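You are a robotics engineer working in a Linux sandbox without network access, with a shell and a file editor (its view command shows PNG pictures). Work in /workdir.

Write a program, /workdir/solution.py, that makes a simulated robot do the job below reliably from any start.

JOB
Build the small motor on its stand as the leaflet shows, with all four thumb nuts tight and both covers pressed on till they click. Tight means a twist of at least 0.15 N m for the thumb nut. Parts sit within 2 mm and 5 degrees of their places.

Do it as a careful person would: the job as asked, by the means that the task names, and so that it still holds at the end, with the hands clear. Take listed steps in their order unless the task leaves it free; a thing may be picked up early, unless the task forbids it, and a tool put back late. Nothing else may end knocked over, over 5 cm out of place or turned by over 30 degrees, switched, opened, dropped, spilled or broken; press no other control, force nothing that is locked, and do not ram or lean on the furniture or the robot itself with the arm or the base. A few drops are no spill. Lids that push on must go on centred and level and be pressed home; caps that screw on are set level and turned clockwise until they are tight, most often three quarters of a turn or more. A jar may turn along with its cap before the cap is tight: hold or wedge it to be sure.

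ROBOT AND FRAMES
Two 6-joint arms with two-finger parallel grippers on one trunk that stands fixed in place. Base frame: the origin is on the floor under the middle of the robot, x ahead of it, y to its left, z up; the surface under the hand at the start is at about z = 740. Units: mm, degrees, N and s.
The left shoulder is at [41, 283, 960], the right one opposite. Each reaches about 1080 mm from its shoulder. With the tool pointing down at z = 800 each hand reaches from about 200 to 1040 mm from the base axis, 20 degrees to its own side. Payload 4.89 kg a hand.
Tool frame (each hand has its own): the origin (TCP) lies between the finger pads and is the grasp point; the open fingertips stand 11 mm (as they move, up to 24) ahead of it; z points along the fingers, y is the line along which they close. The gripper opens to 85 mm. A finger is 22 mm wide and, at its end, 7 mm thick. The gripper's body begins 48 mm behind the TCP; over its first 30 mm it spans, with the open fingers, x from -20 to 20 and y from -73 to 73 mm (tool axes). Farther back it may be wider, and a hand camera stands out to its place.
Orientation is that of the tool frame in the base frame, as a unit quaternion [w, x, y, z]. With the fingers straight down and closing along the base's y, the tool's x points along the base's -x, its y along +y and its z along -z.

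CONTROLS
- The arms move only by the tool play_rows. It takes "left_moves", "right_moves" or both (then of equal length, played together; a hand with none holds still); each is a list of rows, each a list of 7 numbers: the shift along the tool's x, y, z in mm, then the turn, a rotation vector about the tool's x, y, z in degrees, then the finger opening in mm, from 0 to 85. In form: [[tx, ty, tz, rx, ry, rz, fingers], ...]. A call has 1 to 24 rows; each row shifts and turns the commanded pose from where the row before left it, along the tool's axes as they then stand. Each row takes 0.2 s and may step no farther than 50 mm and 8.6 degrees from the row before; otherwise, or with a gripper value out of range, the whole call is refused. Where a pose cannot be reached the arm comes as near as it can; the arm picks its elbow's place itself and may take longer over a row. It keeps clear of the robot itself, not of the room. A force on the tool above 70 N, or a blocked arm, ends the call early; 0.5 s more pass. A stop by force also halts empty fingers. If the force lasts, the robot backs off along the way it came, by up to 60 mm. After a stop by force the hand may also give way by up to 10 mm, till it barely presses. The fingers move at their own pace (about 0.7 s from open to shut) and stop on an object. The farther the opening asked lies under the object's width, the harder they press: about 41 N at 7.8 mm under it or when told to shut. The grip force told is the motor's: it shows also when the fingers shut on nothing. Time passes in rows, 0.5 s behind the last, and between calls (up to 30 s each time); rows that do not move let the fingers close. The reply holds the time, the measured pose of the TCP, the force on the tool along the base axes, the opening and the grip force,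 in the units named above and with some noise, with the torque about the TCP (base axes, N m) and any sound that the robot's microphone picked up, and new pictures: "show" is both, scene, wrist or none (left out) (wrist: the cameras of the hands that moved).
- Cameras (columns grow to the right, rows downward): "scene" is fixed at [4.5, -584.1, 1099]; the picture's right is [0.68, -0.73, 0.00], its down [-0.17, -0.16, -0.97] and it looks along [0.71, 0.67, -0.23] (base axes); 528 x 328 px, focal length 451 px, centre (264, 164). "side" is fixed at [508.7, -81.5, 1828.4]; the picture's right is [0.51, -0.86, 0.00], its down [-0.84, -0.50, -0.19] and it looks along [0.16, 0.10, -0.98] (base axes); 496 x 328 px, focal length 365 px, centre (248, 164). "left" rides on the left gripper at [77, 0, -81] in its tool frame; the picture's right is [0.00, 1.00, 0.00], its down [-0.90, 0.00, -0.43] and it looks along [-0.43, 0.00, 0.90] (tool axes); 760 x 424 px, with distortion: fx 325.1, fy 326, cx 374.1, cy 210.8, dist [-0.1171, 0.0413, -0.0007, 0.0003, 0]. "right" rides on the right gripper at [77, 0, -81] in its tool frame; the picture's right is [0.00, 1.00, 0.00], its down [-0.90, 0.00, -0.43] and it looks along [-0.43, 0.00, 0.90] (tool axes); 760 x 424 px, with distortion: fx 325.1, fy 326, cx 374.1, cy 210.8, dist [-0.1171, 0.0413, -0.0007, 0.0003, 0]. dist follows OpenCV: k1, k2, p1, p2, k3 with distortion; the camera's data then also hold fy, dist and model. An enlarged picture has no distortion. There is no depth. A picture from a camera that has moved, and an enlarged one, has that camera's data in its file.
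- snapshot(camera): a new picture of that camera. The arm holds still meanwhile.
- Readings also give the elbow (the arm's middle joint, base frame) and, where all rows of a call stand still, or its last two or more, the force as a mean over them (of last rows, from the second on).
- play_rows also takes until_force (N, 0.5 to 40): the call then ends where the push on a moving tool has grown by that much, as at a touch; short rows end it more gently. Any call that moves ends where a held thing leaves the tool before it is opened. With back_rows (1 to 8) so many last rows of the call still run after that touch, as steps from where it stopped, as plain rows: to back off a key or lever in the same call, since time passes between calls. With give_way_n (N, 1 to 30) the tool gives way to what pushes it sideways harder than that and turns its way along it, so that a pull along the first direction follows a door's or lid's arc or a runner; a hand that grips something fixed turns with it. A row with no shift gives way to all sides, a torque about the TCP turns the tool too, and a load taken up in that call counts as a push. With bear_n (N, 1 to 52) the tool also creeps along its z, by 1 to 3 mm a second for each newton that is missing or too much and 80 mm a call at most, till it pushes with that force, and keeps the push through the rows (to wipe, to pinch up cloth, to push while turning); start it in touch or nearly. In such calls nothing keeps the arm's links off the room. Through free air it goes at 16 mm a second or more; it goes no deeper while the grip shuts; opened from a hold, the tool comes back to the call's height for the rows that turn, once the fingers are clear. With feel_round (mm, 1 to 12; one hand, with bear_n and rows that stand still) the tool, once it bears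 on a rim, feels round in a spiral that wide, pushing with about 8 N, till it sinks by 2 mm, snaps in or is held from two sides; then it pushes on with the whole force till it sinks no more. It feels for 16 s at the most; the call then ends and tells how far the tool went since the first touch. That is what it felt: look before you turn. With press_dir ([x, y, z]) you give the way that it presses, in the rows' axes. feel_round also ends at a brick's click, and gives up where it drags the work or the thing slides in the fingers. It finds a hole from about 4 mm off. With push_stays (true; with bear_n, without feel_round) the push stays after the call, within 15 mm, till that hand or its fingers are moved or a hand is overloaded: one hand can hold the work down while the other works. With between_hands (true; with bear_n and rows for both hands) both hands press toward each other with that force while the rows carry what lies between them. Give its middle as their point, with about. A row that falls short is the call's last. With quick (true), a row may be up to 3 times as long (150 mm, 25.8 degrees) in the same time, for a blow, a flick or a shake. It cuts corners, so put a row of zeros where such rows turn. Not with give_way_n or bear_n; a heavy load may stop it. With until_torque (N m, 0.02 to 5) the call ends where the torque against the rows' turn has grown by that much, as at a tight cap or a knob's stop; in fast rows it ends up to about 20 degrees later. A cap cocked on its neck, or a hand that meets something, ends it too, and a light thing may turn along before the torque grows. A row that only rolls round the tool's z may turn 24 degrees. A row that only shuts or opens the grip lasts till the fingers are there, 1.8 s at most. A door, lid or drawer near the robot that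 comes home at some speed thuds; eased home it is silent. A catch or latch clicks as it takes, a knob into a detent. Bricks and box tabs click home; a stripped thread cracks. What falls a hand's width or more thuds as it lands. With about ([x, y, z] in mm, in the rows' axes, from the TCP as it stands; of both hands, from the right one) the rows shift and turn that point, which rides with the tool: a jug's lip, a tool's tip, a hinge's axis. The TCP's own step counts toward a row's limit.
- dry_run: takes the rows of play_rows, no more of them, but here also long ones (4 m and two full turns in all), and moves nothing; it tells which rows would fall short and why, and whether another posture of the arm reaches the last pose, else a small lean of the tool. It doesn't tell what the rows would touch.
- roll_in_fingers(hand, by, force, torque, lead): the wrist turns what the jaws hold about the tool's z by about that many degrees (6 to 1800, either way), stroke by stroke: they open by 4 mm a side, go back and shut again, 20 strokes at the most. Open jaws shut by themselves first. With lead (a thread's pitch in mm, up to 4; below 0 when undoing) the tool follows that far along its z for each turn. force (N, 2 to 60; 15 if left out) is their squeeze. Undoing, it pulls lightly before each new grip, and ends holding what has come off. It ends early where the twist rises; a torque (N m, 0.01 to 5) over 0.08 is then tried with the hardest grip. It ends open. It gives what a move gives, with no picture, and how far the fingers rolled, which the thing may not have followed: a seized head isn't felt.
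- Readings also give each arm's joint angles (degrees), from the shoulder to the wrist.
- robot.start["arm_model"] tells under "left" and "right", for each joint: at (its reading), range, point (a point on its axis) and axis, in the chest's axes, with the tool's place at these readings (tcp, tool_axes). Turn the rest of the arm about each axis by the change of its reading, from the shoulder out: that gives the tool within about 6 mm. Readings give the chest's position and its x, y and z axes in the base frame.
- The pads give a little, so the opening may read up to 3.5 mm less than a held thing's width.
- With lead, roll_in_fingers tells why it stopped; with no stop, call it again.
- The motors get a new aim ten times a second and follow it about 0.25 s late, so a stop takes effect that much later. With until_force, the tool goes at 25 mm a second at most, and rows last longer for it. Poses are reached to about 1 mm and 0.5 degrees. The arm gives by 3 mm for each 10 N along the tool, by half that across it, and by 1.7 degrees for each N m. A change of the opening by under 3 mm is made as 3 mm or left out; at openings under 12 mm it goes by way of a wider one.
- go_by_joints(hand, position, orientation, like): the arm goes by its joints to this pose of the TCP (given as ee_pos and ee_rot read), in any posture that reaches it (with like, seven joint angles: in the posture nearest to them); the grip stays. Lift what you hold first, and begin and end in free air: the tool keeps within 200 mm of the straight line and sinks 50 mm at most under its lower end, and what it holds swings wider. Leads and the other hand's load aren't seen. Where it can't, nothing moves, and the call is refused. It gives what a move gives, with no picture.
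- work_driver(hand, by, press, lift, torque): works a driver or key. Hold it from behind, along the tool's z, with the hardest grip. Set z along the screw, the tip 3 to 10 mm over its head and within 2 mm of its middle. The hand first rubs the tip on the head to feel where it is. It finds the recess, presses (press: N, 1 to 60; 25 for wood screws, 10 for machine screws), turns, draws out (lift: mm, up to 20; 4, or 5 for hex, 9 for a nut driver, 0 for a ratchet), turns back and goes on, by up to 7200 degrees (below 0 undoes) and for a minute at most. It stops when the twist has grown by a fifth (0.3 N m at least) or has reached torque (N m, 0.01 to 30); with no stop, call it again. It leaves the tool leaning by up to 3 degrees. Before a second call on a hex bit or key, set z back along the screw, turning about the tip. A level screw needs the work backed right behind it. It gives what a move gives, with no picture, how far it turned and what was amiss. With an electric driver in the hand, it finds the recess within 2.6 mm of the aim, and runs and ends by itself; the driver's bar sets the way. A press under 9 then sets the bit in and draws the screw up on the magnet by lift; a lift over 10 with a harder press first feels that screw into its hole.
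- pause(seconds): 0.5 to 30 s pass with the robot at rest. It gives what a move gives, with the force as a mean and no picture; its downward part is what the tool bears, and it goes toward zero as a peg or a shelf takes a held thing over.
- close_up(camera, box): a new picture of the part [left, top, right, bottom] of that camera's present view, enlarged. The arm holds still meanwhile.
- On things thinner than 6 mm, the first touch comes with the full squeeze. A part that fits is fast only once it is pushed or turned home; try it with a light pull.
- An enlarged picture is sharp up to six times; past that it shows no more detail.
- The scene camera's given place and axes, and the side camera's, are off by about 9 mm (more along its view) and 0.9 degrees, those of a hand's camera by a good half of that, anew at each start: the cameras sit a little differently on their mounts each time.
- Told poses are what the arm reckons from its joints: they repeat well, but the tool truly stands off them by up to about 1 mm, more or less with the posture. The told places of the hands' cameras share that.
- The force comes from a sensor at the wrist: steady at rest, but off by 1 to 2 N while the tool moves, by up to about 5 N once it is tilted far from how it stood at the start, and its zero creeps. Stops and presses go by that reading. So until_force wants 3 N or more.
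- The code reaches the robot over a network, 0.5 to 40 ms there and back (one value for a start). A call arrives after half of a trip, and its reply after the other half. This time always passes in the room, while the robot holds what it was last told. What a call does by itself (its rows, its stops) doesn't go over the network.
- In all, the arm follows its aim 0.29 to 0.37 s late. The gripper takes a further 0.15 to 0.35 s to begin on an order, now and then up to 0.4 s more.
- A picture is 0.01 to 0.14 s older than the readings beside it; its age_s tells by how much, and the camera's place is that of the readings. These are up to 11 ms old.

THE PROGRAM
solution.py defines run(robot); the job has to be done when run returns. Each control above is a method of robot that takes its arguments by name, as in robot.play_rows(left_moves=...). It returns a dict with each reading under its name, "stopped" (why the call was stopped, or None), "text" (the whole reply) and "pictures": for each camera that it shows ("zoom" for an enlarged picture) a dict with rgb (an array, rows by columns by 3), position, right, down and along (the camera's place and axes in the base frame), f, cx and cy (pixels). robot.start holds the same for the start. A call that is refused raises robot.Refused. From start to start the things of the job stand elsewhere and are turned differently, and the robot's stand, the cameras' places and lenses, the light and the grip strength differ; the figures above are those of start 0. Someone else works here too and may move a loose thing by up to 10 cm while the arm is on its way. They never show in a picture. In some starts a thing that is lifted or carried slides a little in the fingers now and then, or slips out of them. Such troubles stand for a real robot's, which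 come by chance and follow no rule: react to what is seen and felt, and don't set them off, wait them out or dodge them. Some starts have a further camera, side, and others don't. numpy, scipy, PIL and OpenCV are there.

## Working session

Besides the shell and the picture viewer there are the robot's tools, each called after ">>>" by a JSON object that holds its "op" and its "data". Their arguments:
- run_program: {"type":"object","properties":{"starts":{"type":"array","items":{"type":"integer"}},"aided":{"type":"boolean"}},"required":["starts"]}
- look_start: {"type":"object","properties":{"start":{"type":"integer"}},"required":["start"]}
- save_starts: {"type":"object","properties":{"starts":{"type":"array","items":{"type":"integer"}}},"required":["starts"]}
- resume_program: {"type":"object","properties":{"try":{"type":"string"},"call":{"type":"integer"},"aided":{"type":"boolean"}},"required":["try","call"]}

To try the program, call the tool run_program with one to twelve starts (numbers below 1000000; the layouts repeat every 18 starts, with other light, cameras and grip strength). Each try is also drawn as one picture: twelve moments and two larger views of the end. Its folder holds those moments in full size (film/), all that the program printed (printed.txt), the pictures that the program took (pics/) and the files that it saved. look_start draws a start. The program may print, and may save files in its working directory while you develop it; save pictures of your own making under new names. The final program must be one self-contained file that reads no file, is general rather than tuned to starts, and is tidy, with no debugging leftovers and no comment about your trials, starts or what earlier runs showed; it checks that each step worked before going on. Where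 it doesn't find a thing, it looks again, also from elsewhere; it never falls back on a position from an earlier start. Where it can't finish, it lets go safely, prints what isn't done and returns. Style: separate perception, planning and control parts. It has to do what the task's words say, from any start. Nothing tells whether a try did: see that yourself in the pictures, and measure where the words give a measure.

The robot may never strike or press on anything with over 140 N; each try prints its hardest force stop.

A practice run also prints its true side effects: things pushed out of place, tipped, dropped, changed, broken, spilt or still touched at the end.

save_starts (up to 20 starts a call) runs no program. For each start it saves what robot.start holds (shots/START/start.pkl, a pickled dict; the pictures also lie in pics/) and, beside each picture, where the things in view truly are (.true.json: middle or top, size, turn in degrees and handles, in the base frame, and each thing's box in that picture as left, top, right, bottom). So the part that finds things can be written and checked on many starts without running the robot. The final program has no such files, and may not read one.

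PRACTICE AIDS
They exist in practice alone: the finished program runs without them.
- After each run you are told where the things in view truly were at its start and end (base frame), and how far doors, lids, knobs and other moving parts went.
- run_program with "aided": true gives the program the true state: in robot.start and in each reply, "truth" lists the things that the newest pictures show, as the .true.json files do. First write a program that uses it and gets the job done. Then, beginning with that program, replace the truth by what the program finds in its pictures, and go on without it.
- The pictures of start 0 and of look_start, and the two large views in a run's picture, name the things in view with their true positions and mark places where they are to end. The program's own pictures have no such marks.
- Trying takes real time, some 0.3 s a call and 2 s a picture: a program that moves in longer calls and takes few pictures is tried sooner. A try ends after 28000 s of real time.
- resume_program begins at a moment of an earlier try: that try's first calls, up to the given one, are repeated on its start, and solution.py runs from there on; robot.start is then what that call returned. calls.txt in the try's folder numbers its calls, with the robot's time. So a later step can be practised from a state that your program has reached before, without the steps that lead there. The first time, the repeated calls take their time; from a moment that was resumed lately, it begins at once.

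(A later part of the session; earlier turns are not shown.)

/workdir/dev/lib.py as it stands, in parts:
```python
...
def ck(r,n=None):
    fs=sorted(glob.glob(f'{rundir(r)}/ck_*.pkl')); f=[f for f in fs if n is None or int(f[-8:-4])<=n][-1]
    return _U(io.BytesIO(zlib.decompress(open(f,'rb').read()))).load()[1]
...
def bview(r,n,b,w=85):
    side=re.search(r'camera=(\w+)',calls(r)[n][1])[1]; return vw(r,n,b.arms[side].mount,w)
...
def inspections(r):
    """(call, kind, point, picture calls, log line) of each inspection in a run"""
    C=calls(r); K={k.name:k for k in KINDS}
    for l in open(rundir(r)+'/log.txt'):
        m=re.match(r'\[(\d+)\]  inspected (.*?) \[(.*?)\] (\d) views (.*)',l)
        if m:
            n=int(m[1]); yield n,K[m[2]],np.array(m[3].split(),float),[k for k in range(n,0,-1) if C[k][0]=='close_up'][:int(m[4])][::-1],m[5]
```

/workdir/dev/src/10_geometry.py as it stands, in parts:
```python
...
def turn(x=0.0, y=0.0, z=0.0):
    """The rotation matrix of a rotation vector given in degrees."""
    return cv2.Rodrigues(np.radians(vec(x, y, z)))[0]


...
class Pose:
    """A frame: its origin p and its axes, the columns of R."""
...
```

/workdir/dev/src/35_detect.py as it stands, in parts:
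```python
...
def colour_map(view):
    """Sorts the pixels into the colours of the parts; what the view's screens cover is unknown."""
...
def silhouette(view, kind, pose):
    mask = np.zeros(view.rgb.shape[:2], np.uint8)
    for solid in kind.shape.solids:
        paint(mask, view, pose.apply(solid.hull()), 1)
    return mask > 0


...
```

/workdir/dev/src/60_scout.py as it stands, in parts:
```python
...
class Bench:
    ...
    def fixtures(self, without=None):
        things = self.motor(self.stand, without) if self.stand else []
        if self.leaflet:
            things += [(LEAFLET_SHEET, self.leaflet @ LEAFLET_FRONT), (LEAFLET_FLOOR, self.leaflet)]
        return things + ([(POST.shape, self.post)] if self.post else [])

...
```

```bash
cd /workdir; grep -n "inspected" runs/0{29,30,32}_*/log.txt | cut -c1-260 | head -90
```

```text
runs/029_start30/log.txt:61:[100]  inspected terminal box lid [634.67 430.57 753.  ] 3 views (<[634.85 430.08 738.76] r[  0.52  -1.36 174.38]> 0.95 0.63 1083 True)
runs/029_start31/log.txt:472:[772]  inspected encoder cover [ 610.6  -145.88  758.  ] 3 views (<[ 609.92 -144.78  776.37] r[  -0.13    0.4  -179.98]> 179.73 0.68 1016 True)
runs/029_start31/log.txt:482:[796]  inspected encoder cover [ 649.95 -141.57  763.2 ] 3 views (<[ 630.49 -142.84  765.02] r[  0.13 -89.85   0.11]> 90.15 0.72 996 True)
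runs/029_start31/log.txt:492:[818]  inspected encoder cover [ 659.95 -141.58  758.45] 3 views (<[ 658.89 -142.08  740.77] r[ 0.22  0.04 -0.26]> 0.22 0.89 966 True)
runs/029_start33/log.txt:171:[263]  inspected rear end shield [ 723.16 -224.94  751.5 ] 3 views (<[ 723.15 -224.69  740.7 ] r[  0.17  -0.61 169.31]> 0.43 0.52 1823 True)
runs/029_start34/log.txt:333:[520]  inspected thumb nut [ 809.53 -166.99  745.  ] 3 views (<[ 809.69 -166.68  740.04] r[-0.12  0.32 -0.04]> 0.34 0.82 660 True)
runs/029_start34/log.txt:520:[846]  inspected encoder wheel [ 676.49 -344.66  747.  ] 3 views (<[ 676.18 -344.57  740.34] r[-0.31  0.05 -0.07]> 0.31 0.74 791 True)
runs/029_start35/log.txt:224:[318]  inspected terminal box lid [778.61 201.88 800.15] 3 views (<[779.47 203.4  788.42] r[-6.16  5.39 90.02]> 7.36 0.74 1011 True)
runs/029_start35/log.txt:234:[340]  inspected terminal box lid [780.86 381.88 753.46] 3 views (<[781.9  382.29 738.85] r[ 0.62  0.01 -0.03]> 0.62 0.72 1004 True)
runs/029_start35/log.txt:253:[370]  inspected terminal box lid [778.61 201.88 800.15] 3 views (<[779.63 202.54 791.98] r[ 5.78 15.3  89.33]> 14.73 0.75 955 True)
runs/029_start35/log.txt:263:[392]  inspected terminal box lid [780.86 381.88 756.32] 3 views (<[780.04 381.91 738.64] r[-0.2  -0.63 87.04]> 0.60 0.84 1036 True)
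runs/029_start37/log.txt:22:[47]  inspected terminal block [554.78  45.7  752.4 ] 3 views (<[554.96  45.62 739.4 ] r[ 1.13  0.03 16.81]> 1.13 0.59 775 True)
runs/029_start38/log.txt:72:[116]  inspected terminal box lid [677.22 149.71 800.15] 3 views (<[677.41 150.66 791.9 ] r[ 5.71 15.4  88.96]> 14.81 0.77 962 True)
runs/029_start38/log.txt:82:[138]  inspected terminal box lid [679.54 369.71 756.33] 3 views (<[678.77 370.24 739.08] r[-0.44 -0.28 86.58]> 0.47 0.82 1038 True)
runs/029_start39/log.txt:44:[79]  inspected capacitor [599.02 -39.01 753.  ] 3 views (<[604.69 -55.11 748.48] r[-89.06 -13.42  12.71]> 89.82 0.79 595 True)
runs/029_start39/log.txt:47:[88]  inspected spacer sleeve [585.54   0.41 746.  ] 3 views (<[585.43   1.01 751.68] r[ -3.09  -0.59 179.97]> 178.00 0.80 481 True)
runs/029_start39/log.txt:62:[114]  inspected capacitor [677.88  62.67 794.65] 3 views (<[680.02  61.56 768.74] r[-4.54 -4.08 89.91]> 5.50 0.61 304 False)
runs/029_start39/log.txt:82:[161]  inspected capacitor [677.88  62.67 794.65] 3 views (<[679.49  65.39 795.63] r[-10.84   0.8  -87.59]> 170.16 0.53 300 False)
runs/030_start42/log.txt:179:[276]  inspected rear end shield [738.43 333.53 751.5 ] 3 views (<[738.67 333.47 740.32] r[  0.13  -0.03 108.31]> 0.11 0.75 1819 True)
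runs/030_start42/log.txt:484:[906]  inspected encoder wheel [815.72  45.72 747.  ] 3 views (<[815.44  45.46 739.8 ] r[ 0.12 -0.13 -0.04]> 0.18 0.90 789 True)
runs/030_start42/log.txt:515:[954]  inspected encoder cover [ 881.19 -276.1   755.12] 3 views (<[ 874.34 -254.44  764.53] r[ 59.39  74.95 -59.38]> 89.92 0.63 994 True)
runs/030_start42/log.txt:525:[977]  inspected encoder cover [ 829.08 -179.33  758.13] 3 views (<[ 828.16 -179.91  740.07] r[-0.35  0.67 -0.08]> 0.76 0.57 965 True)
runs/030_start43/log.txt:71:[119]  inspected terminal box lid [679.39 149.55 800.15] 3 views (<[679.83 150.14 790.4 ] r[ 5.59 14.66 89.48]> 14.13 0.76 952 True)
runs/030_start43/log.txt:81:[141]  inspected terminal box lid [631.62 329.59 754.64] 3 views (<[631.77 330.4  738.43] r[-0.48  0.09 87.47]> 0.45 0.67 1038 True)
runs/030_start43/log.txt:100:[172]  inspected terminal box lid [679.39 149.55 800.15] 3 views (<[679.36 150.19 789.37] r[-11.74  -2.75  89.47]> 10.87 0.70 958 True)
runs/030_start43/log.txt:110:[194]  inspected terminal box lid [631.62 329.59 754.65] 3 views (<[630.85 328.92 738.32] r[-0.12 -0.33 87.69]> 0.32 0.75 1036 True)
runs/030_start43/log.txt:230:[368]  inspected rear end shield [ 688.26 -124.05  761.03] 3 views (<[ 687.93 -133.29  763.53] r[-0.12  0.01 89.12]> 179.89 0.74 1819 True)
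runs/030_start43/log.txt:561:[1038]  inspected encoder cover [ 686.08 -232.76  758.  ] 3 views (<[ 685.92 -232.67  740.56] r[-0.31  0.01 -0.36]> 0.31 0.65 967 True)
runs/030_start43/log.txt:573:[1059]  inspected encoder cover [ 805.35 -175.01  758.  ] 3 views (<[ 805.5  -177.39  740.7 ] r[-0.22  0.05 -0.46]> 0.23 0.71 968 True)
runs/030_start44/log.txt:64:[108]  inspected terminal box lid [778.63 531.86 754.57] 3 views (<[776.75 529.84 764.1 ] r[ -0.62  -0.21 -97.31]> 179.42 0.62 1393 True)
runs/030_start44/log.txt:74:[132]  inspected terminal box lid [779.36 480.2  769.33] 3 views (<[765.25 479.86 769.18] r[-1.34 89.91  1.32]> 89.92 0.58 1108 True)
runs/030_start44/log.txt:84:[154]  inspected terminal box lid [779.36 480.2  762.67] 3 views (<[779.62 479.01 738.57] r[-0.68  0.03  0.47]> 0.68 0.63 1004 True)
runs/030_start44/log.txt:95:[172]  inspected terminal box lid [873.75 244.13 754.89] 3 views (<[877.51 242.89 765.55] r[ -5.43  14.04 -88.56]> 166.41 0.36 1332 False)
runs/030_start44/log.txt:97:[181]  inspected terminal box lid [872.75 243.54 754.62] 3 views (<[877.68 244.31 766.1 ] r[ -3.46   3.36 -88.48]> 175.64 0.38 1290 False)
runs/030_start44/log.txt:99:[190]  inspected terminal box lid [872.92 243.83 754.65] 3 views (<[877.58 244.73 766.1 ] r[ -3.43   3.51 -88.47]> 175.57 0.39 1289 False)
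runs/030_start44/log.txt:102:[201]  inspected terminal box lid [776.58 100.21 800.15] 3 views (<[778.39  99.74 785.22] r[  2.61  -0.21 -88.7 ]> 2.37 0.39 962 False)
runs/030_start44/log.txt:122:[251]  inspected terminal box lid [776.58 100.21 800.15] 3 views (<[764.54 100.98 785.38] r[64.62 63.94 72.21]> 83.27 0.42 870 False)
runs/030_start44/log.txt:126:[265]  inspected terminal box lid [873.24 216.78 754.96] 3 views (<[876.21 240.39 762.94] r[ -2.31   2.2  -88.63]> 177.12 0.41 1165 True)
runs/030_start44/log.txt:138:[288]  inspected terminal box lid [776.58 100.21 800.15] 3 views (<[787.18 103.17 791.67] r[-61.54  63.45 -71.48]> 98.78 0.37 749 False)
runs/030_start44/log.txt:158:[336]  inspected terminal box lid [776.58 100.21 800.15] 3 views (<[761.42  99.81 788.58] r[65.61 63.1  73.68]> 83.08 0.39 811 False)
runs/030_start44/log.txt:162:[350]  inspected terminal box lid [873.49 217.47 755.39] 3 views (<[876.25 234.63 750.23] r[ 3.51  4.98 91.42]> 5.47 0.35 966 False)
runs/030_start44/log.txt:165:[361]  inspected terminal box lid [872.99 244.5  755.02] 3 views (<[877.68 244.66 766.18] r[ -3.31   3.27 -88.46]> 175.80 0.41 1291 True)
runs/030_start44/log.txt:196:[425]  inspected terminal box lid [776.58 100.21 800.15] 3 views (<[773.98  95.06 790.43] r[ 0.79  1.48 89.79]> 1.51 0.44 941 True)
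runs/030_start44/log.txt:229:[502]  inspected terminal box lid [776.58 100.21 800.15] 3 views (<[776.37  99.54 788.32] r[  2.29  -3.42 -89.84]> 3.70 0.40 966 False)
runs/030_start44/log.txt:232:[513]  inspected terminal box lid [874.09 240.88 755.26] 3 views (<[877.76 243.8  766.24] r[ -3.75   3.68 -88.4 ]> 175.25 0.40 1292 True)
runs/030_start44/log.txt:266:[584]  inspected terminal box lid [874.28 216.34 754.99] 3 views (<[865.5  228.31 764.64] r[-1.28 88.52  0.31]> 88.53 0.32 1110 False)
runs/030_start45/log.txt:161:[243]  inspected bearing [739.75 343.19 745.  ] 3 views (<[739.64 343.53 739.87] r[0.2  0.01 0.04]> 0.20 0.84 1036 True)
runs/030_start45/log.txt:192:[291]  inspected rear end shield [ 955.62 -167.04  751.5 ] 3 views (<[ 955.04 -166.94  741.33] r[ -0.2   -0.08 108.33]> 0.18 0.73 1816 True)
runs/030_start46/log.txt:68:[104]  inspected terminal box lid [628.61  49.03 800.15] 3 views (<[639.23  49.05 790.7 ] r[-62.73  62.21 -73.39]> 99.18 0.45 707 False)
runs/030_start46/log.txt:88:[149]  inspected terminal box lid [628.61  49.03 800.15] 3 views (<[627.36  47.77 801.35] r[  5.74  -1.52 -88.71]> 174.64 0.36 1077 False)
runs/030_start47/log.txt:134:[213]  inspected rotor [716.79 193.35 806.  ] 3 views (<[716.51 193.42 739.49] r[0.02 0.09 0.04]> 0.09 0.51 1494 True)
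runs/030_start47/log.txt:511:[923]  inspected encoder cover [ 659.58 -130.69  758.  ] 3 views (<[ 658.97 -130.89  740.49] r[-0.01  0.05 -0.27]> 0.05 0.89 966 True)
runs/030_start48/log.txt:23:[47]  inspected terminal block [637.18 403.08 752.4 ] 3 views (<[637.57 402.82 739.98] r[-0.02 -0.64 40.44]> 0.63 0.68 776 True)
runs/030_start48/log.txt:54:[89]  inspected capacitor [673.78 487.77 748.7 ] 3 views (<[675.43 494.   751.86] r[-95.17 -47.65 -95.79]> 90.30 0.84 487 True)
runs/030_start48/log.txt:63:[110]  inspected capacitor [750.71 551.17 752.58] 3 views (<[749.68 564.09 752.09] r[ 68.18 -70.06  69.23]> 89.82 0.75 556 True)
runs/030_start48/log.txt:73:[134]  inspected capacitor [770.72 561.15 755.6 ] 3 views (<[772.89 559.41 739.16] r[ -0.83   0.46 151.29]> 0.69 0.64 578 True)
runs/030_start48/log.txt:100:[169]  inspected terminal box lid [687.34 441.77 753.  ] 3 views (<[687.84 441.39 738.42] r[-0.6   0.23 -0.13]> 0.64 0.85 1003 True)
runs/030_start48/log.txt:560:[1038]  inspected encoder cover [643.53 -77.02 758.  ] 3 views (<[643.21 -78.8  740.12] r[-0.12  0.19 -0.25]> 0.22 0.77 967 True)
runs/030_start49/log.txt:135:[202]  inspected rotor [737.38 205.3  806.  ] 3 views (<[737.03 205.35 739.82] r[ 0.03 -0.05  0.08]> 0.06 0.60 1489 True)
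runs/030_start49/log.txt:168:[248]  inspected bearing [895.67 189.14 747.31] 3 views (<[888.21 199.8  756.36] r[-61.46 -73.67 -61.67]> 90.23 0.83 872 True)
runs/030_start49/log.txt:178:[270]  inspected bearing [699.09 259.43 753.11] 3 views (<[699.52 258.77 740.26] r[0.07 0.08 0.09]> 0.11 0.93 1037 True)
runs/030_start51/log.txt:116:[175]  inspected stator [848.35 184.34 772.  ] 3 views (<[847.93 183.52 805.03] r[   2.6     1.11 -179.73]> 178.20 0.69 151 True)
runs/030_start51/log.txt:146:[222]  inspected rotor [772.39 113.57 806.  ] 3 views (<[771.69 113.35 740.09] r[-0.08  0.08  0.1 ]> 0.11 0.54 1380 True)
runs/030_start51/log.txt:216:[314]  inspected spacer sleeve [789.66  31.24 753.89] 2 views (<[791.76  19.38 752.56] r[ 0.68  1.91 -0.  ]> 2.03 0.29 94 False)
runs/030_start51/log.txt:218:[320]  inspected spacer sleeve [786.81  24.57 753.93] 2 views (<[796.25  24.84 738.6 ] r[-1.1  0.1  0. ]> 1.10 0.00 0 False)
runs/030_start51/log.txt:220:[328]  inspected spacer sleeve [883.39  34.49 862.  ] 3 views (<[894.79  37.33 866.29] r[123.17  -2.94 128.04]> 92.22 0.23 287 False)
runs/030_start51/log.txt:223:[336]  inspected spacer sleeve [770.58  -0.18 754.27] 2 views (<[772.37   0.79 763.77] r[ 73.73  65.81 -74.25]> 89.60 0.08 65 False)
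runs/030_start51/log.txt:224:[340]  inspected spacer sleeve [781.28 -27.66 754.04] 2 views (<[780.99 -22.1  758.58] r[-69.78  65.28  73.81]> 86.93 0.89 35 True)
runs/030_start51/log.txt:290:[431]  inspected spacer sleeve [783.68 -24.12 754.46] 2 views (<[794.82 -27.07 744.86] r[0. 0. 0.]> 0.00 0.00 0 False)
runs/030_start51/log.txt:291:[437]  inspected spacer sleeve [909.9  -36.35 754.49] 3 views (<[902.41 -33.46 758.29] r[-0.06 83.22  0.03]> 83.22 0.26 219 False)
runs/030_start51/log.txt:292:[444]  inspected spacer sleeve [813.39  34.61 862.  ] 3 views (<[810.71  33.18 858.34] r[ 70.61 -67.01  72.19]> 91.18 0.35 332 False)
runs/030_start51/log.txt:295:[453]  inspected spacer sleeve [786.18  24.58 753.92] 2 views (<[787.9   25.08 750.3 ] r[ 1.53 -0.13 -0.02]> 1.54 0.23 125 False)
runs/030_start51/log.txt:296:[457]  inspected spacer sleeve [914.42  30.66 754.07] 2 views (<[914.93  26.91 755.28] r[-122.38   -3.22 -129.07]> 93.05 0.27 147 False)
runs/030_start51/log.txt:314:[506]  inspected spacer sleeve [813.39  34.61 862.  ] 3 views (<[812.11  31.38 852.05] r[ 65.69 -62.77  75.05]> 97.35 0.45 152 False)
runs/030_start51/log.txt:317:[514]  inspected spacer sleeve [786.54  25.01 754.61] 2 views (<[796.39  24.89 739.34] r[-0.93  0.37  0.  ]> 1.00 0.00 0 False)
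runs/030_start51/log.txt:318:[518]  inspected spacer sleeve [914.32  27.32 754.61] 2 views (<[906.67  29.07 756.3 ] r[0. 0. 0.]> 0.00 0.00 0 False)
runs/030_start51/log.txt:320:[524]  inspected spacer sleeve [788.26  31.08 754.03] 2 views (<[798.82  24.61 754.8 ] r[-100.58  -36.54 -106.3 ]> 93.28 0.27 70 False)
runs/030_start51/log.txt:325:[536]  inspected spacer sleeve [781.4  -27.48 754.43] 2 views (<[781.32 -10.41 760.88] r[-63.82 -72.38 -64.03]> 90.20 0.73 11 True)
runs/030_start51/log.txt:333:[553]  inspected spacer sleeve [910.81 -34.65 754.7 ] 3 views (<[913.81 -34.55 760.16] r[-122.07    0.08 -132.05]> 94.50 0.23 174 False)
runs/030_start51/log.txt:334:[560]  inspected spacer sleeve [813.39  34.61 862.  ] 3 views (<[809.97  45.25 858.58] r[ 63.49  69.49 -66.6 ]> 87.21 0.32 335 False)
runs/030_start51/log.txt:337:[569]  inspected spacer sleeve [913.86  26.81 754.66] 2 views (<[903.38  22.91 750.7 ] r[0. 0. 0.]> 0.00 0.00 0 False)
runs/030_start51/log.txt:355:[618]  inspected spacer sleeve [813.39  34.61 862.  ] 3 views (<[811.86  31.47 852.37] r[ 68.04 -62.05  76.26]> 96.56 0.39 184 False)
runs/030_start51/log.txt:358:[626]  inspected spacer sleeve [786.48  24.46 754.28] 2 views (<[796.25  24.64 739.85] r[-0.47  1.02  0.  ]> 1.12 0.00 0 False)
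runs/030_start51/log.txt:359:[630]  inspected spacer sleeve [914.39  29.09 754.26] 2 views (<[905.29  21.13 747.38] r[0.64 0.51 0.  ]> 0.82 0.03 159 False)
runs/030_start51/log.txt:361:[636]  inspected spacer sleeve [788.45  31.4  754.56] 2 views (<[793.11  34.7  750.66] r[ 10.34  87.87 -10.7 ]> 88.30 0.19 77 False)
runs/030_start51/log.txt:367:[651]  inspected spacer sleeve [783.74 -23.98 754.05] 2 views (<[794.   -24.73 739.55] r[ 1.28 -0.23 -0.  ]> 1.30 0.00 0 False)
runs/030_start51/log.txt:368:[657]  inspected spacer sleeve [909.53 -36.33 754.22] 3 views (<[903.23 -30.56 765.32] r[-121.6    -0.02 -132.63]> 94.97 0.70 43 True)
runs/030_start51/log.txt:395:[719]  inspected spacer sleeve [813.39  34.61 862.  ] 3 views (<[812.21  31.74 850.36] r[ 71.07 -64.65  74.76]> 92.84 0.45 168 False)
runs/030_start51/log.txt:398:[727]  inspected spacer sleeve [786.82  25.31 754.54] 2 views (<[796.31  24.93 739.43] r[-0.31  0.27 -0.  ]> 0.41 0.00 0 False)
runs/030_start51/log.txt:399:[731]  inspected spacer sleeve [913.3  30.9 754.5] 2 views (<[905.15  23.47 763.58] r[  -1.46   -0.09 -179.99]> 179.07 0.02 211 False)
```

```bash
cd /workdir; grep -n "inspected\|TROUBLE\|  ->" runs/032_start63/log.txt | cut -c1-240; cat dev/lib.py | head -80; ls runs/032_start63 | head -20; ls runs/032_start63 | wc -l
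```

```text
41:[70] TROUBLE capacitor it slipped out of the fingers at [638.46 -71.26 933.02] 
44:[80]  inspected capacitor [ 639.58 -167.98  753.  ] 3 views (<[ 629.01 -158.3   750.02] r[83.39 36.91 37.55]> 89.03 0.44 589 False)
45:[87]  inspected capacitor [ 637.85 -168.28  749.02] 3 views (<[ 628.93 -158.    750.37] r[83.14 38.63 36.09]> 89.66 0.44 589 False)
47:[96]  inspected capacitor [ 638.42 -168.05  753.  ] 3 views (<[ 628.86 -158.07  750.26] r[82.79 39.3  35.04]> 89.75 0.44 589 False)
51:[109]  inspected capacitor [728.25 111.36 794.65] 3 views (<[718.89 106.62 799.75] r[ -0.28 -82.72  -0.3 ]> 97.28 0.50 406 False)
71:[156]  inspected capacitor [728.25 111.36 794.65] 3 views (<[720.42 111.37 799.18] r[ 44.25 -42.9  -82.46]> 124.15 0.57 448 False)
77:[174]  inspected capacitor [ 639.95 -154.27  748.98] 3 views (<[ 628.91 -158.08  750.25] r[83.17 38.05 37.2 ]> 89.33 0.37 594 True)
78:[174]   -> (<[ 627.79 -158.43  749.  ] r[84.15 37.72 37.72]> 90.00 False)
87:[196]  inspected capacitor [629.58 -99.78 751.45] 3 views (<[630.88 -85.76 749.89] r[ -0.95 126.69 127.62]> 90.42 0.59 556 True)
88:[196]   -> (<[629.76 -86.11 749.  ] r[   0.34 -127.13 -127.13]> 90.00 False)
97:[219]  inspected capacitor [629.58 -99.78 757.39] 3 views (<[624.01 -97.55 740.93] r[-0.1  -1.06 90.14]> 0.96 0.59 572 True)
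98:[219]   -> (<[622.72 -98.04 740.  ] r[-0.   -0.   90.14]> 0.00 True)
import glob,pickle,sys,os,json
sys.path.insert(0,'/workdir/dev')
from mont import mont
for f in sorted(glob.glob('/workdir/dev/src/*.py')): exec(compile(open(f).read(),f,'exec'))
np.set_printoptions(precision=2,suppress=True,linewidth=170)
def note(*a): pass
def checkpoint(*a): pass
def rundir(r): return sorted(glob.glob(f'/workdir/runs/{r}*'))[0]
def pic(r,n):
    d=pickle.load(open(f'{rundir(r)}/p{n:04d}.cam','rb')); d['rgb']=cv2.imread(f'{rundir(r)}/p{n:04d}.jpg')[...,::-1].copy(); return d
def loadpic(path):
    d=json.load(open(path[:-4]+'.json')); d={k:(np.array(v) if isinstance(v,list) else v) for k,v in d.items()}
    d['rgb']=cv2.imread(path)[...,::-1].copy(); return d
def draw(view,items,crop=None,zoom=1,gain=1):
    im=np.clip(view.rgb[...,::-1]*float(gain),0,255).astype('u1')
    im=cv2.resize(im,None,fx=zoom,fy=zoom,interpolation=cv2.INTER_CUBIC); allp=[]
    for shape,pose in items:
        P,N=edges_in_view(view,shape,pose); px=(view.project(pose.apply(P))+.5)*zoom-.5; allp.append(px)
        for u in px: cv2.circle(im,(int(u[0]*16),int(u[1]*16)),12,(255,0,255),-1,cv2.LINE_AA,4)
    if crop and len(np.vstack(allp)):
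        a=np.vstack(allp); lo=np.maximum(a.min(0)-crop,0).astype(int); hi=(a.max(0)+crop).astype(int); im=im[lo[1]:hi[1],lo[0]:hi[0]]
    return im
def heat(views,poses,fn,A,B,blur=0.12,occl=None):
    """score of edges fn(a,b) over a grid; returns array"""
    H=np.zeros((len(B),len(A)))
    for v,pose in zip(views,poses):
        sg=max(blur*v.scale(pose.p),1.0); im=v.tones(sg)
        for j,b in enumerate(B):
            S=np.stack([fn(a,b) for a in A])
            px=v.project(pose.apply(S[...,:3])); t=unit(v.project(pose.apply(S[...,:3]+.1*S[...,3:]))-px); n=t[...,::-1]*(1,-1)
            g=np.linalg.norm(read_pixels(im,px+n*sg*.7)-read_pixels(im,px-n*sg*.7),axis=-1)*v.shows(px)
            H[j]+=(g/(g+.4)).sum(1)/np.maximum(v.shows(px).sum(1),1)
    return H/len(views)
def peaks(H,A,B,n=12):
    m=(H==ndimage.maximum_filter(H,5)); j,i=np.nonzero(m); o=np.argsort(-H[j,i])[:n]
    return ' '.join(f'({A[i[k]]:.2f},{B[j[k]]:.2f}):{H[j[k],i[k]]:.2f}' for k in o)
_a=np.radians(np.arange(0,360,4.))
def circ(r,z): return np.column_stack([r*np.cos(_a),r*np.sin(_a),z+0*_a,-np.sin(_a),np.cos(_a),0*_a])
def sq(h,z,c=10,hy=None):
    t=np.linspace(-1,1,24); o=[]; hy=hy or h
    for s in(-1,1):
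        o.append(np.column_stack([t*(h-c),0*t+s*hy,0*t+z,0*t+1,0*t,0*t])); o.append(np.column_stack([0*t+s*h,t*(hy-c),0*t+z,0*t,0*t+1,0*t]))
    return np.vstack(o)
PAL=np.array([(60,110,60),(0,0,0),(200,200,200),(0,200,255),(0,0,255),(255,60,0),(0,255,0),(120,60,120)],'u1')
def hand_screen(v,w): return (Shape([],hand_solids(w)[:8]),v.told@CAMERA_MOUNT.inverse())
import re
def mounts(r):
    o={}
    for l in open(f'{rundir(r)}/log.txt'):
        m=re.search(r'joint (\w+) <\[(.*?)\] r\[(.*?)\]> \S+ <\[(.*?)\] r\[(.*?)\]>',l)
        if m:
            v=[np.array(g.split(),float) for g in m.groups()[1:]]; o[m[1]]=(Pose(v[0],turn(*v[1])),Pose(v[2],turn(*v[3])))
    return o
def vw(r,n,mount,w=85):
    v=View(pic(r,n),mount); v.tool=v.told@CAMERA_MOUNT.inverse(); v.screens=[(Shape([],hand_solids(w)[:8]),v.tool)]; return v
import io,zlib
class _U(pickle.Unpickler):
    def persistent_load(self,k): return None if k[0] in('robot','refused') else np.zeros(k[1],'u1') if k[0]=='img' else {**{('k',k.name):k for k in KINDS+[POST]},**{('s',i):s for i,s in enumerate(SEATS)}}[k]
    def find_class(self,m,n): return globals()[n] if n in globals() and not m.startswith('numpy') else super().find_class(m,n)
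def ck(r,n=None):
    fs=sorted(glob.glob(f'{rundir(r)}/ck_*.pkl')); f=[f for f in fs if n is None or int(f[-8:-4])<=n][-1]
    return _U(io.BytesIO(zlib.decompress(open(f,'rb').read()))).load()[1]
def calls(r):
    o={}
    for l in open(f'{rundir(r)}/replies.txt'):
        m=re.match(r'\[(\d+)\] (\w+) (.*)',l)
        if m: o[int(m[1])]=(m[2],m[3])
    return o
def bview(r,n,b,w=85):
    side=re.search(r'camera=(\w+)',calls(r)[n][1])[1]; return vw(r,n,b.arms[side].mount,w)
def grid(ims,cols,path='v/m.png',h=None):
    if h: ims=[cv2.resize(i,None,fx=h/i.shape[0],fy=h/i.shape[0],interpolation=cv2.INTER_AREA) for i in ims]
    H=max(i.shape[0] for i in ims); W=max(i.shape[1] for i in ims); rows=-(-len(ims)//cols); o=np.zeros((rows*H,cols*W,3),'u1')
    for k,i in enumerate(ims): o[k//cols*H:k//cols*H+i.shape[0],k%cols*W:k%cols*W+i.shape[1]]=i
    cv2.imwrite('/workdir/'+path,o)
def label(im,t,y=14):
    cv2.putText(im,t,(2,y),0,.5,(0,0,0),3); cv2.putText(im,t,(2,y),0,.5,(0,255,255)); return im
Pose.__repr__=lambda s:f'<{s.p} r{turn_vector(s.R)}>'
_rd=rundir
def rundir(r): return f'/workdir/runs/{r}' if os.path.isdir(f'/workdir/runs/{r}') else _rd(r)
calls.txt
ck_0031.pkl
ck_0046.pkl
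ck_0059.pkl
ck_0061.pkl
ck_0070.pkl
ck_0140.pkl
ck_0174.pkl
ck_0196.pkl
ck_0219.pkl
ck_0236.pkl
ck_0246.pkl
ck_0248.pkl
ck_0355.pkl
ck_0360.pkl
ck_0374.pkl
film
film.png
log.txt
p0003.cam
287
```

```bash
cd /workdir; sed -n 80,140p dev/lib.py; ls runs; grep -n "patches\|^CAPACITOR\|^LID\|^BLOCK" dev/src/20_models.py; sed -n '/^CAPACITOR/,/^$/p' dev/src/20_models.py
```

```text
def rundir(r): return f'/workdir/runs/{r}' if os.path.isdir(f'/workdir/runs/{r}') else _rd(r)
Builder.probe=lambda *a:None
def inspections(r):
    """(call, kind, point, picture calls, log line) of each inspection in a run"""
    C=calls(r); K={k.name:k for k in KINDS}
    for l in open(rundir(r)+'/log.txt'):
        m=re.match(r'\[(\d+)\]  inspected (.*?) \[(.*?)\] (\d) views (.*)',l)
        if m:
            n=int(m[1]); yield n,K[m[2]],np.array(m[3].split(),float),[k for k in range(n,0,-1) if C[k][0]=='close_up'][:int(m[4])][::-1],m[5]
029_start30
029_start31
029_start32
029_start33
029_start34
029_start35
029_start36
029_start37
029_start38
029_start39
029_start40
029_start41
030_start42
030_start43
030_start44
030_start45
030_start46
030_start47
030_start48
030_start49
030_start50
030_start51
030_start52
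030_start53
031_start54
031_start55
031_start56
031_start57
031_start58
031_start59
031_start60
031_start61
031_start62
031_start63
031_start64
031_start65
032_start38
032_start43
032_start54
032_start63
57:    patches: list  # (points, colours, least share of the points that show one of the colours)
93:BLOCK = Kind("terminal block", 1, box_shape(10, 9, 24, [ring(2, 24.6, at)[::2] for at in SCREWS]), 24.8, 13.5,
97:CAPACITOR = Kind("capacitor", 1, box_shape(13, 9, 26), 26.0, 16.0,
100:LID = Kind("terminal box lid", 1, box_shape(29.6, 14.3, 26, under=[frame(27.7, 12.3, 0, spacing=1.5)]), 26.0, 33.0,
CAPACITOR = Kind("capacitor", 1, box_shape(13, 9, 26), 26.0, 16.0,
                 [(panel(11, 7, 26), (GOLD,), 0.9), (frame(13.2, 9.2, 22, spacing=3)[:, :3], (GOLD,), 0.0),
                  (surround(18, 14), (MAT,), 0.5)], (26.0, 18.0), 17.0, 180.0)
LID = Kind("terminal box lid", 1, box_shape(29.6, 14.3, 26, under=[frame(27.7, 12.3, 0, spacing=1.5)]), 26.0, 33.0,
           [(panel(27, 12, 26), (GREY,), 0.9), (surround(35, 20), (MAT,), 0.6)], (59.2, 28.6), 16.0, 180.0)
BEARING = Kind("bearing", 2,
               Shape([ring(13.25, 9.6), ring(8.5, 9.6), ring(6.75, 10), ring(15.3, 10), ring(16, 9.2),
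                      ring(16, 0.7)], [Tube(16, 0, 9.6, 6.1)], [ring(r, 0) for r in (6.75, 8.5, 13.25)]), 10.0, 16.0,
               [(annulus(10, 12, 10), (RED,), 0.6), (annulus(1, 4, 10), (BLACK, MAT, GREY), 0.6),
                (surround(22), (MAT,), 0.5)], (32.0,), 8.0)
STATOR = Kind("stator", 1,
              Shape([ring(37, 62.7), ring(39.7, 63), ring(20.4, 46)],
                    [Tube(41, 0, 60, 37.2), Tube(39.8, 0, 62.8, 37.2), Tube(37, 0, 46, 20.5), Tube(33, 46, 57, 24)]),
              64.0, 42.0,
              [(ring(38, 62.8)[:, :3], (BLUE,), 0.4), (annulus(26, 30, 58), (RED, GOLD, GREY, BLACK), 0.7),
               (surround(50), (MAT,), 0.5)], (82.5,), 24.0)
ROTOR = Kind("rotor", 1,
             Shape([ring(3.9, 132), ring(5, 130.8), ring(5.9, 114.4), ring(8.5, 94.2), ring(16.5, 82.1),
                    ring(20, 76), ring(19.9, 45)],
                   [Tube(5, 114, 131, outline=True), Tube(6, 94, 114, outline=True),
                    Tube(8.6, 82, 94, outline=True), Tube(16.5, 41, 82), Tube(20, 45, 76, outline=True),
                    Tube(6, 0, 40, outline=True)], [ring(6, 1), ring(8.5, 39.5), ring(16.5, 40.5)]), 132.0, 20.0,
             [(annulus(10.5, 15.5, 82.3), (GREY,), 0.7), (wall(20.3, 50, 72), (BLACK, GREY, MAT), 0.0),
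              (ring(24, 77)[::2, :3], (MAT,), 0.5), (annulus(1, 3, 132), (GREY, BLACK), 0.0)], (10.0,), 15.0)
SHIELD = Kind("rear end shield", 1,
              Shape([frame(44, 44, 11, corner=8, spacing=2), frame(44, 44, 3, corner=8, spacing=3),
                     ring(6.8, 21.6), ring(19.9, 23), ring(20.6, 22)] + [ring(2.7, 11, at) for at in RODS],
                    [Block(44, 44, 3, 11, corner=8), Tube(20.6, 11, 22.5, 6.9), Tube(35.4, 0, 3, 33.7)],
                    [ring(35.4, 0), ring(33.7, 0), ring(16.1, 3)] + [ring(2.7, 3, at) for at in RODS]), 23.0, 59.0,
              [(frame(39, 39, 11, corner=14, spacing=4)[:, :3], (GREY,), 0.85), (annulus(10, 18, 23), (GREY,), 0.8),
               (annulus(0.5, 3, 22), (BLACK, MAT), 0.3), (surround(51, 51), (MAT,), 0.6)], (41.0, 41.0), 10.0, 90.0)
SLEEVE = Kind("spacer sleeve", 4,
              Shape([ring(6.1, 12), ring(6.45, 11.5), ring(2.85, 11.2), ring(6.45, 0.4)],
                    [Tube(6.45, 0, 11.7, 2.9, outline=True)], [ring(2.85, 0.8), ring(6.1, 0)]), 12.0, 6.5,
              [(annulus(1, 4.5, 12), (BLACK,), 0.8), (wall(6.6, 4, 9), (BLACK,), 0.0),
               (surround(11.5), (MAT,), 0.7)], (12.9,), 9.0)
NUT = Kind("thumb nut", 4,
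           Shape([ring(2.85, 9.1), ring(3.55, 10), ring(10.2, 10), ring(10.7, 9.3), ring(10.7, 0.5)],
                 [Tube(10.7, 0, 9.6, 2.9, outline=True)], [ring(3.55, 0), ring(10.2, 0)]), 10.0, 11.0,
           [(annulus(5, 9, 10), (GOLD,), 0.8), (surround(15.5), (MAT,), 0.7)], (21.4,), 8.0)
WHEEL = Kind("encoder wheel", 1,
             Shape([ring(5.05, 13.4), ring(8.4, 14), ring(9, 13.3), ring(16.9, 1.5), ring(9, 1.5)],
                   [Tube(9, 1.5, 13.6, 5.1, outline=True), Tube(17, 0, 1.5, 5.1)],
                   [ring(5.05, 0), ring(16.9, 0)]), 14.0, 17.0,
             [(annulus(6.3, 7.7, 14), (GOLD,), 0.6), (annulus(11, 15.5, 1.5), (GREY, BLACK), 0.6),
              (surround(22), (MAT,), 0.5)], (18.0,), 10.0)
COVER = Kind("encoder cover", 1,
             Shape([ring(21.9, 36.3), ring(23.45, 34.8), ring(23.45, 0.6)], [Tube(23.45, 0.5, 35, outline=True)],
                   [ring(21.1, 0)]), 36.0, 23.5,
             [(annulus(4, 20, 36), (BLACK, GREY), 0.85), (wall(23.7, 6, 30), (BLACK,), 0.0),
              (surround(30), (MAT,), 0.6)],
             (46.9,), 19.0)
KINDS = [STATOR, SHIELD, ROTOR, COVER, LID, CAPACITOR, BEARING, WHEEL, BLOCK, NUT, SLEEVE]
BOXES = (BLOCK, CAPACITOR, LID)
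EITHER_WAY_UP = (BEARING, STATOR, SLEEVE)  # a nut looks so too, but its thread only takes with its top up
WAISTS = {SLEEVE: 8.5, NUT: 6.5, BEARING: 6.5, WHEEL: 0.75, ROTOR: 61.0}  # where these are held when they lie
```

```bash
cd /workdir; cat > dev/t_share.py <<'EOF'
# colour share and support of logged inspections (pose from the log line)
from lib import *
for r in sorted(os.listdir('/workdir/runs')):
    if not os.path.exists(f'/workdir/runs/{r}/log.txt'): continue
    for n,kind,point,pics,old in inspections(r):
        m=re.match(r'\(<\[(.*?)\] r\[(.*?)\]> (\S+) (\S+) (\d+) (\w+)',old)
        if not m or not all(os.path.exists(f'/workdir/runs/{r}/p{k:04d}.jpg') for k in pics): continue
        try: b=ck(r,n-1)
        except Exception as e: continue
        pose=Pose(np.array(m[1].split(),float),turn(*np.array(m[2].split(),float)))
        bench=b.bench; things=bench.fixtures()+[(p.kind.shape,p.pose) for p in bench.loose if np.linalg.norm(p.middle-point)>10]
        views=[bview(r,k,b) for k in pics]
        f=np.concatenate([colour_map(v)[silhouette(v,kind,pose)] for v in views])
        print(r,n,kind.name,pose.p.round(),'sup',m[4],'cnt',m[5],m[6],'share %.2f'%(np.isin(f,kind.patches[0][1]).mean() if len(f) else 0),flush=True)
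EOF
cd dev && timeout 550 python t_share.py 2>&1 | tail -100
```

```text
029_start35 370 terminal box lid [780. 203. 792.] sup 0.75 cnt 955 True share 0.64
029_start35 392 terminal box lid [780. 382. 739.] sup 0.84 cnt 1036 True share 0.67
029_start37 47 terminal block [555.  46. 739.] sup 0.59 cnt 775 True share 0.59
029_start38 116 terminal box lid [677. 151. 792.] sup 0.77 cnt 962 True share 0.57
029_start38 138 terminal box lid [679. 370. 739.] sup 0.82 cnt 1038 True share 0.69
029_start39 79 capacitor [605. -55. 748.] sup 0.79 cnt 595 True share 0.89
029_start39 88 spacer sleeve [585.   1. 752.] sup 0.80 cnt 481 True share 0.43
029_start39 114 capacitor [680.  62. 769.] sup 0.61 cnt 304 False share 0.00
029_start39 161 capacitor [679.  65. 796.] sup 0.53 cnt 300 False share 0.00
030_start42 276 rear end shield [739. 333. 740.] sup 0.75 cnt 1819 True share 0.87
030_start42 906 encoder wheel [815.  45. 740.] sup 0.90 cnt 789 True share 0.29
030_start42 954 encoder cover [ 874. -254.  765.] sup 0.63 cnt 994 True share 0.92
030_start42 977 encoder cover [ 828. -180.  740.] sup 0.57 cnt 965 True share 0.93
030_start43 119 terminal box lid [680. 150. 790.] sup 0.76 cnt 952 True share 0.55
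030_start43 141 terminal box lid [632. 330. 738.] sup 0.67 cnt 1038 True share 0.59
030_start43 172 terminal box lid [679. 150. 789.] sup 0.70 cnt 958 True share 0.56
030_start43 194 terminal box lid [631. 329. 738.] sup 0.75 cnt 1036 True share 0.50
030_start43 368 rear end shield [ 688. -133.  764.] sup 0.74 cnt 1819 True share 0.75
030_start43 1038 encoder cover [ 686. -233.  741.] sup 0.65 cnt 967 True share 0.92
030_start43 1059 encoder cover [ 806. -177.  741.] sup 0.71 cnt 968 True share 0.94
030_start44 108 terminal box lid [777. 530. 764.] sup 0.62 cnt 1393 True share 0.12
030_start44 132 terminal box lid [765. 480. 769.] sup 0.58 cnt 1108 True share 0.20
030_start44 154 terminal box lid [780. 479. 739.] sup 0.63 cnt 1004 True share 0.44
030_start44 172 terminal box lid [878. 243. 766.] sup 0.36 cnt 1332 False share 0.27
030_start44 181 terminal box lid [878. 244. 766.] sup 0.38 cnt 1290 False share 0.29
030_start44 190 terminal box lid [878. 245. 766.] sup 0.39 cnt 1289 False share 0.28
030_start44 201 terminal box lid [778. 100. 785.] sup 0.39 cnt 962 False share 0.24
030_start44 251 terminal box lid [765. 101. 785.] sup 0.42 cnt 870 False share 0.14
030_start44 265 terminal box lid [876. 240. 763.] sup 0.41 cnt 1165 True share 0.33
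030_start44 288 terminal box lid [787. 103. 792.] sup 0.37 cnt 749 False share 0.46
030_start44 336 terminal box lid [761. 100. 789.] sup 0.39 cnt 811 False share 0.16
030_start44 350 terminal box lid [876. 235. 750.] sup 0.35 cnt 966 False share 0.33
030_start44 361 terminal box lid [878. 245. 766.] sup 0.41 cnt 1291 True share 0.28
030_start44 425 terminal box lid [774.  95. 790.] sup 0.44 cnt 941 True share 0.25
030_start44 502 terminal box lid [776. 100. 788.] sup 0.40 cnt 966 False share 0.25
030_start44 513 terminal box lid [878. 244. 766.] sup 0.40 cnt 1292 True share 0.29
030_start44 584 terminal box lid [866. 228. 765.] sup 0.32 cnt 1110 False share 0.28
030_start45 243 bearing [740. 344. 740.] sup 0.84 cnt 1036 True share 0.28
030_start45 291 rear end shield [ 955. -167.  741.] sup 0.73 cnt 1816 True share 0.87
030_start46 104 terminal box lid [639.  49. 791.] sup 0.45 cnt 707 False share 0.48
030_start46 149 terminal box lid [627.  48. 801.] sup 0.36 cnt 1077 False share 0.31
030_start47 213 rotor [717. 193. 739.] sup 0.51 cnt 1494 True share 0.35
030_start47 923 encoder cover [ 659. -131.  740.] sup 0.89 cnt 966 True share 0.94
030_start48 47 terminal block [638. 403. 740.] sup 0.68 cnt 776 True share 0.76
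030_start48 89 capacitor [675. 494. 752.] sup 0.84 cnt 487 True share 0.23
030_start48 110 capacitor [750. 564. 752.] sup 0.75 cnt 556 True share 0.90
030_start48 134 capacitor [773. 559. 739.] sup 0.64 cnt 578 True share 0.90
030_start48 169 terminal box lid [688. 441. 738.] sup 0.85 cnt 1003 True share 0.62
030_start48 1038 encoder cover [643. -79. 740.] sup 0.77 cnt 967 True share 0.94
030_start49 202 rotor [737. 205. 740.] sup 0.60 cnt 1489 True share 0.38
030_start49 248 bearing [888. 200. 756.] sup 0.83 cnt 872 True share 0.05
030_start49 270 bearing [700. 259. 740.] sup 0.93 cnt 1037 True share 0.29
030_start51 175 stator [848. 184. 805.] sup 0.69 cnt 151 True share 0.09
030_start51 222 rotor [772. 113. 740.] sup 0.54 cnt 1380 True share 0.35
030_start51 314 spacer sleeve [792.  19. 753.] sup 0.29 cnt 94 False share 0.58
030_start51 320 spacer sleeve [796.  25. 739.] sup 0.00 cnt 0 False share 0.05
030_start51 328 spacer sleeve [895.  37. 866.] sup 0.23 cnt 287 False share 0.00
030_start51 336 spacer sleeve [772.   1. 764.] sup 0.08 cnt 65 False share 0.39
030_start51 340 spacer sleeve [781. -22. 759.] sup 0.89 cnt 35 True share 0.35
030_start51 431 spacer sleeve [795. -27. 745.] sup 0.00 cnt 0 False share 0.47
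030_start51 437 spacer sleeve [902. -33. 758.] sup 0.26 cnt 219 False share 0.75
030_start51 444 spacer sleeve [811.  33. 858.] sup 0.35 cnt 332 False share 0.01
030_start51 453 spacer sleeve [788.  25. 750.] sup 0.23 cnt 125 False share 0.41
030_start51 457 spacer sleeve [915.  27. 755.] sup 0.27 cnt 147 False share 0.11
030_start51 506 spacer sleeve [812.  31. 852.] sup 0.45 cnt 152 False share 0.00
030_start51 514 spacer sleeve [796.  25. 739.] sup 0.00 cnt 0 False share 0.06
030_start51 518 spacer sleeve [907.  29. 756.] sup 0.00 cnt 0 False share 0.39
030_start51 524 spacer sleeve [799.  25. 755.] sup 0.27 cnt 70 False share 0.11
030_start51 536 spacer sleeve [781. -10. 761.] sup 0.73 cnt 11 True share 0.10
030_start51 553 spacer sleeve [914. -35. 760.] sup 0.23 cnt 174 False share 0.22
030_start51 560 spacer sleeve [810.  45. 859.] sup 0.32 cnt 335 False share 0.01
030_start51 569 spacer sleeve [903.  23. 751.] sup 0.00 cnt 0 False share 0.23
030_start51 618 spacer sleeve [812.  31. 852.] sup 0.39 cnt 184 False share 0.01
030_start51 626 spacer sleeve [796.  25. 740.] sup 0.00 cnt 0 False share 0.05
030_start51 630 spacer sleeve [905.  21. 747.] sup 0.03 cnt 159 False share 0.80
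030_start51 636 spacer sleeve [793.  35. 751.] sup 0.19 cnt 77 False share 0.30
030_start51 651 spacer sleeve [794. -25. 740.] sup 0.00 cnt 0 False share 0.51
030_start51 657 spacer sleeve [903. -31. 765.] sup 0.70 cnt 43 True share 0.80
030_start51 719 spacer sleeve [812.  32. 850.] sup 0.45 cnt 168 False share 0.00
030_start51 727 spacer sleeve [796.  25. 739.] sup 0.00 cnt 0 False share 0.05
030_start51 731 spacer sleeve [905.  23. 764.] sup 0.02 cnt 211 False share 0.82
030_start51 748 spacer sleeve [795. -25. 742.] sup 0.00 cnt 0 False share 0.48
030_start51 754 spacer sleeve [914. -34. 760.] sup 0.26 cnt 172 False share 0.21
030_start52 50 terminal block [771. 177. 749.] sup 0.77 cnt 679 True share 0.83
030_start52 73 terminal block [802. 213. 740.] sup 0.82 cnt 761 True share 0.70
030_start52 463 thumb nut [822. -87. 740.] sup 0.86 cnt 661 True share 0.70
030_start53 183 stator [783. 377. 805.] sup 0.42 cnt 137 False share 0.10
030_start53 194 stator [785. 375. 804.] sup 0.83 cnt 146 True share 0.08
030_start53 417 thumb nut [866. 232. 856.] sup 0.83 cnt 654 True share 0.87
030_start53 474 thumb nut [805. 372. 755.] sup 0.38 cnt 654 False share 0.40
030_start53 483 thumb nut [809. 372. 740.] sup 0.77 cnt 660 True share 0.63
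032_start54 47 terminal block [739. 229. 740.] sup 0.68 cnt 776 True share 0.69
032_start63 80 capacitor [ 629. -158.  750.] sup 0.44 cnt 589 False share 0.87
032_start63 87 capacitor [ 629. -158.  750.] sup 0.44 cnt 589 False share 0.86
032_start63 96 capacitor [ 629. -158.  750.] sup 0.44 cnt 589 False share 0.86
032_start63 109 capacitor [719. 107. 800.] sup 0.50 cnt 406 False share 0.00
032_start63 156 capacitor [720. 111. 799.] sup 0.57 cnt 448 False share 0.00
032_start63 174 capacitor [ 629. -158.  750.] sup 0.37 cnt 594 True share 0.87
032_start63 196 capacitor [631. -86. 750.] sup 0.59 cnt 556 True share 0.18
032_start63 219 capacitor [624. -98. 741.] sup 0.59 cnt 572 True share 0.88
```

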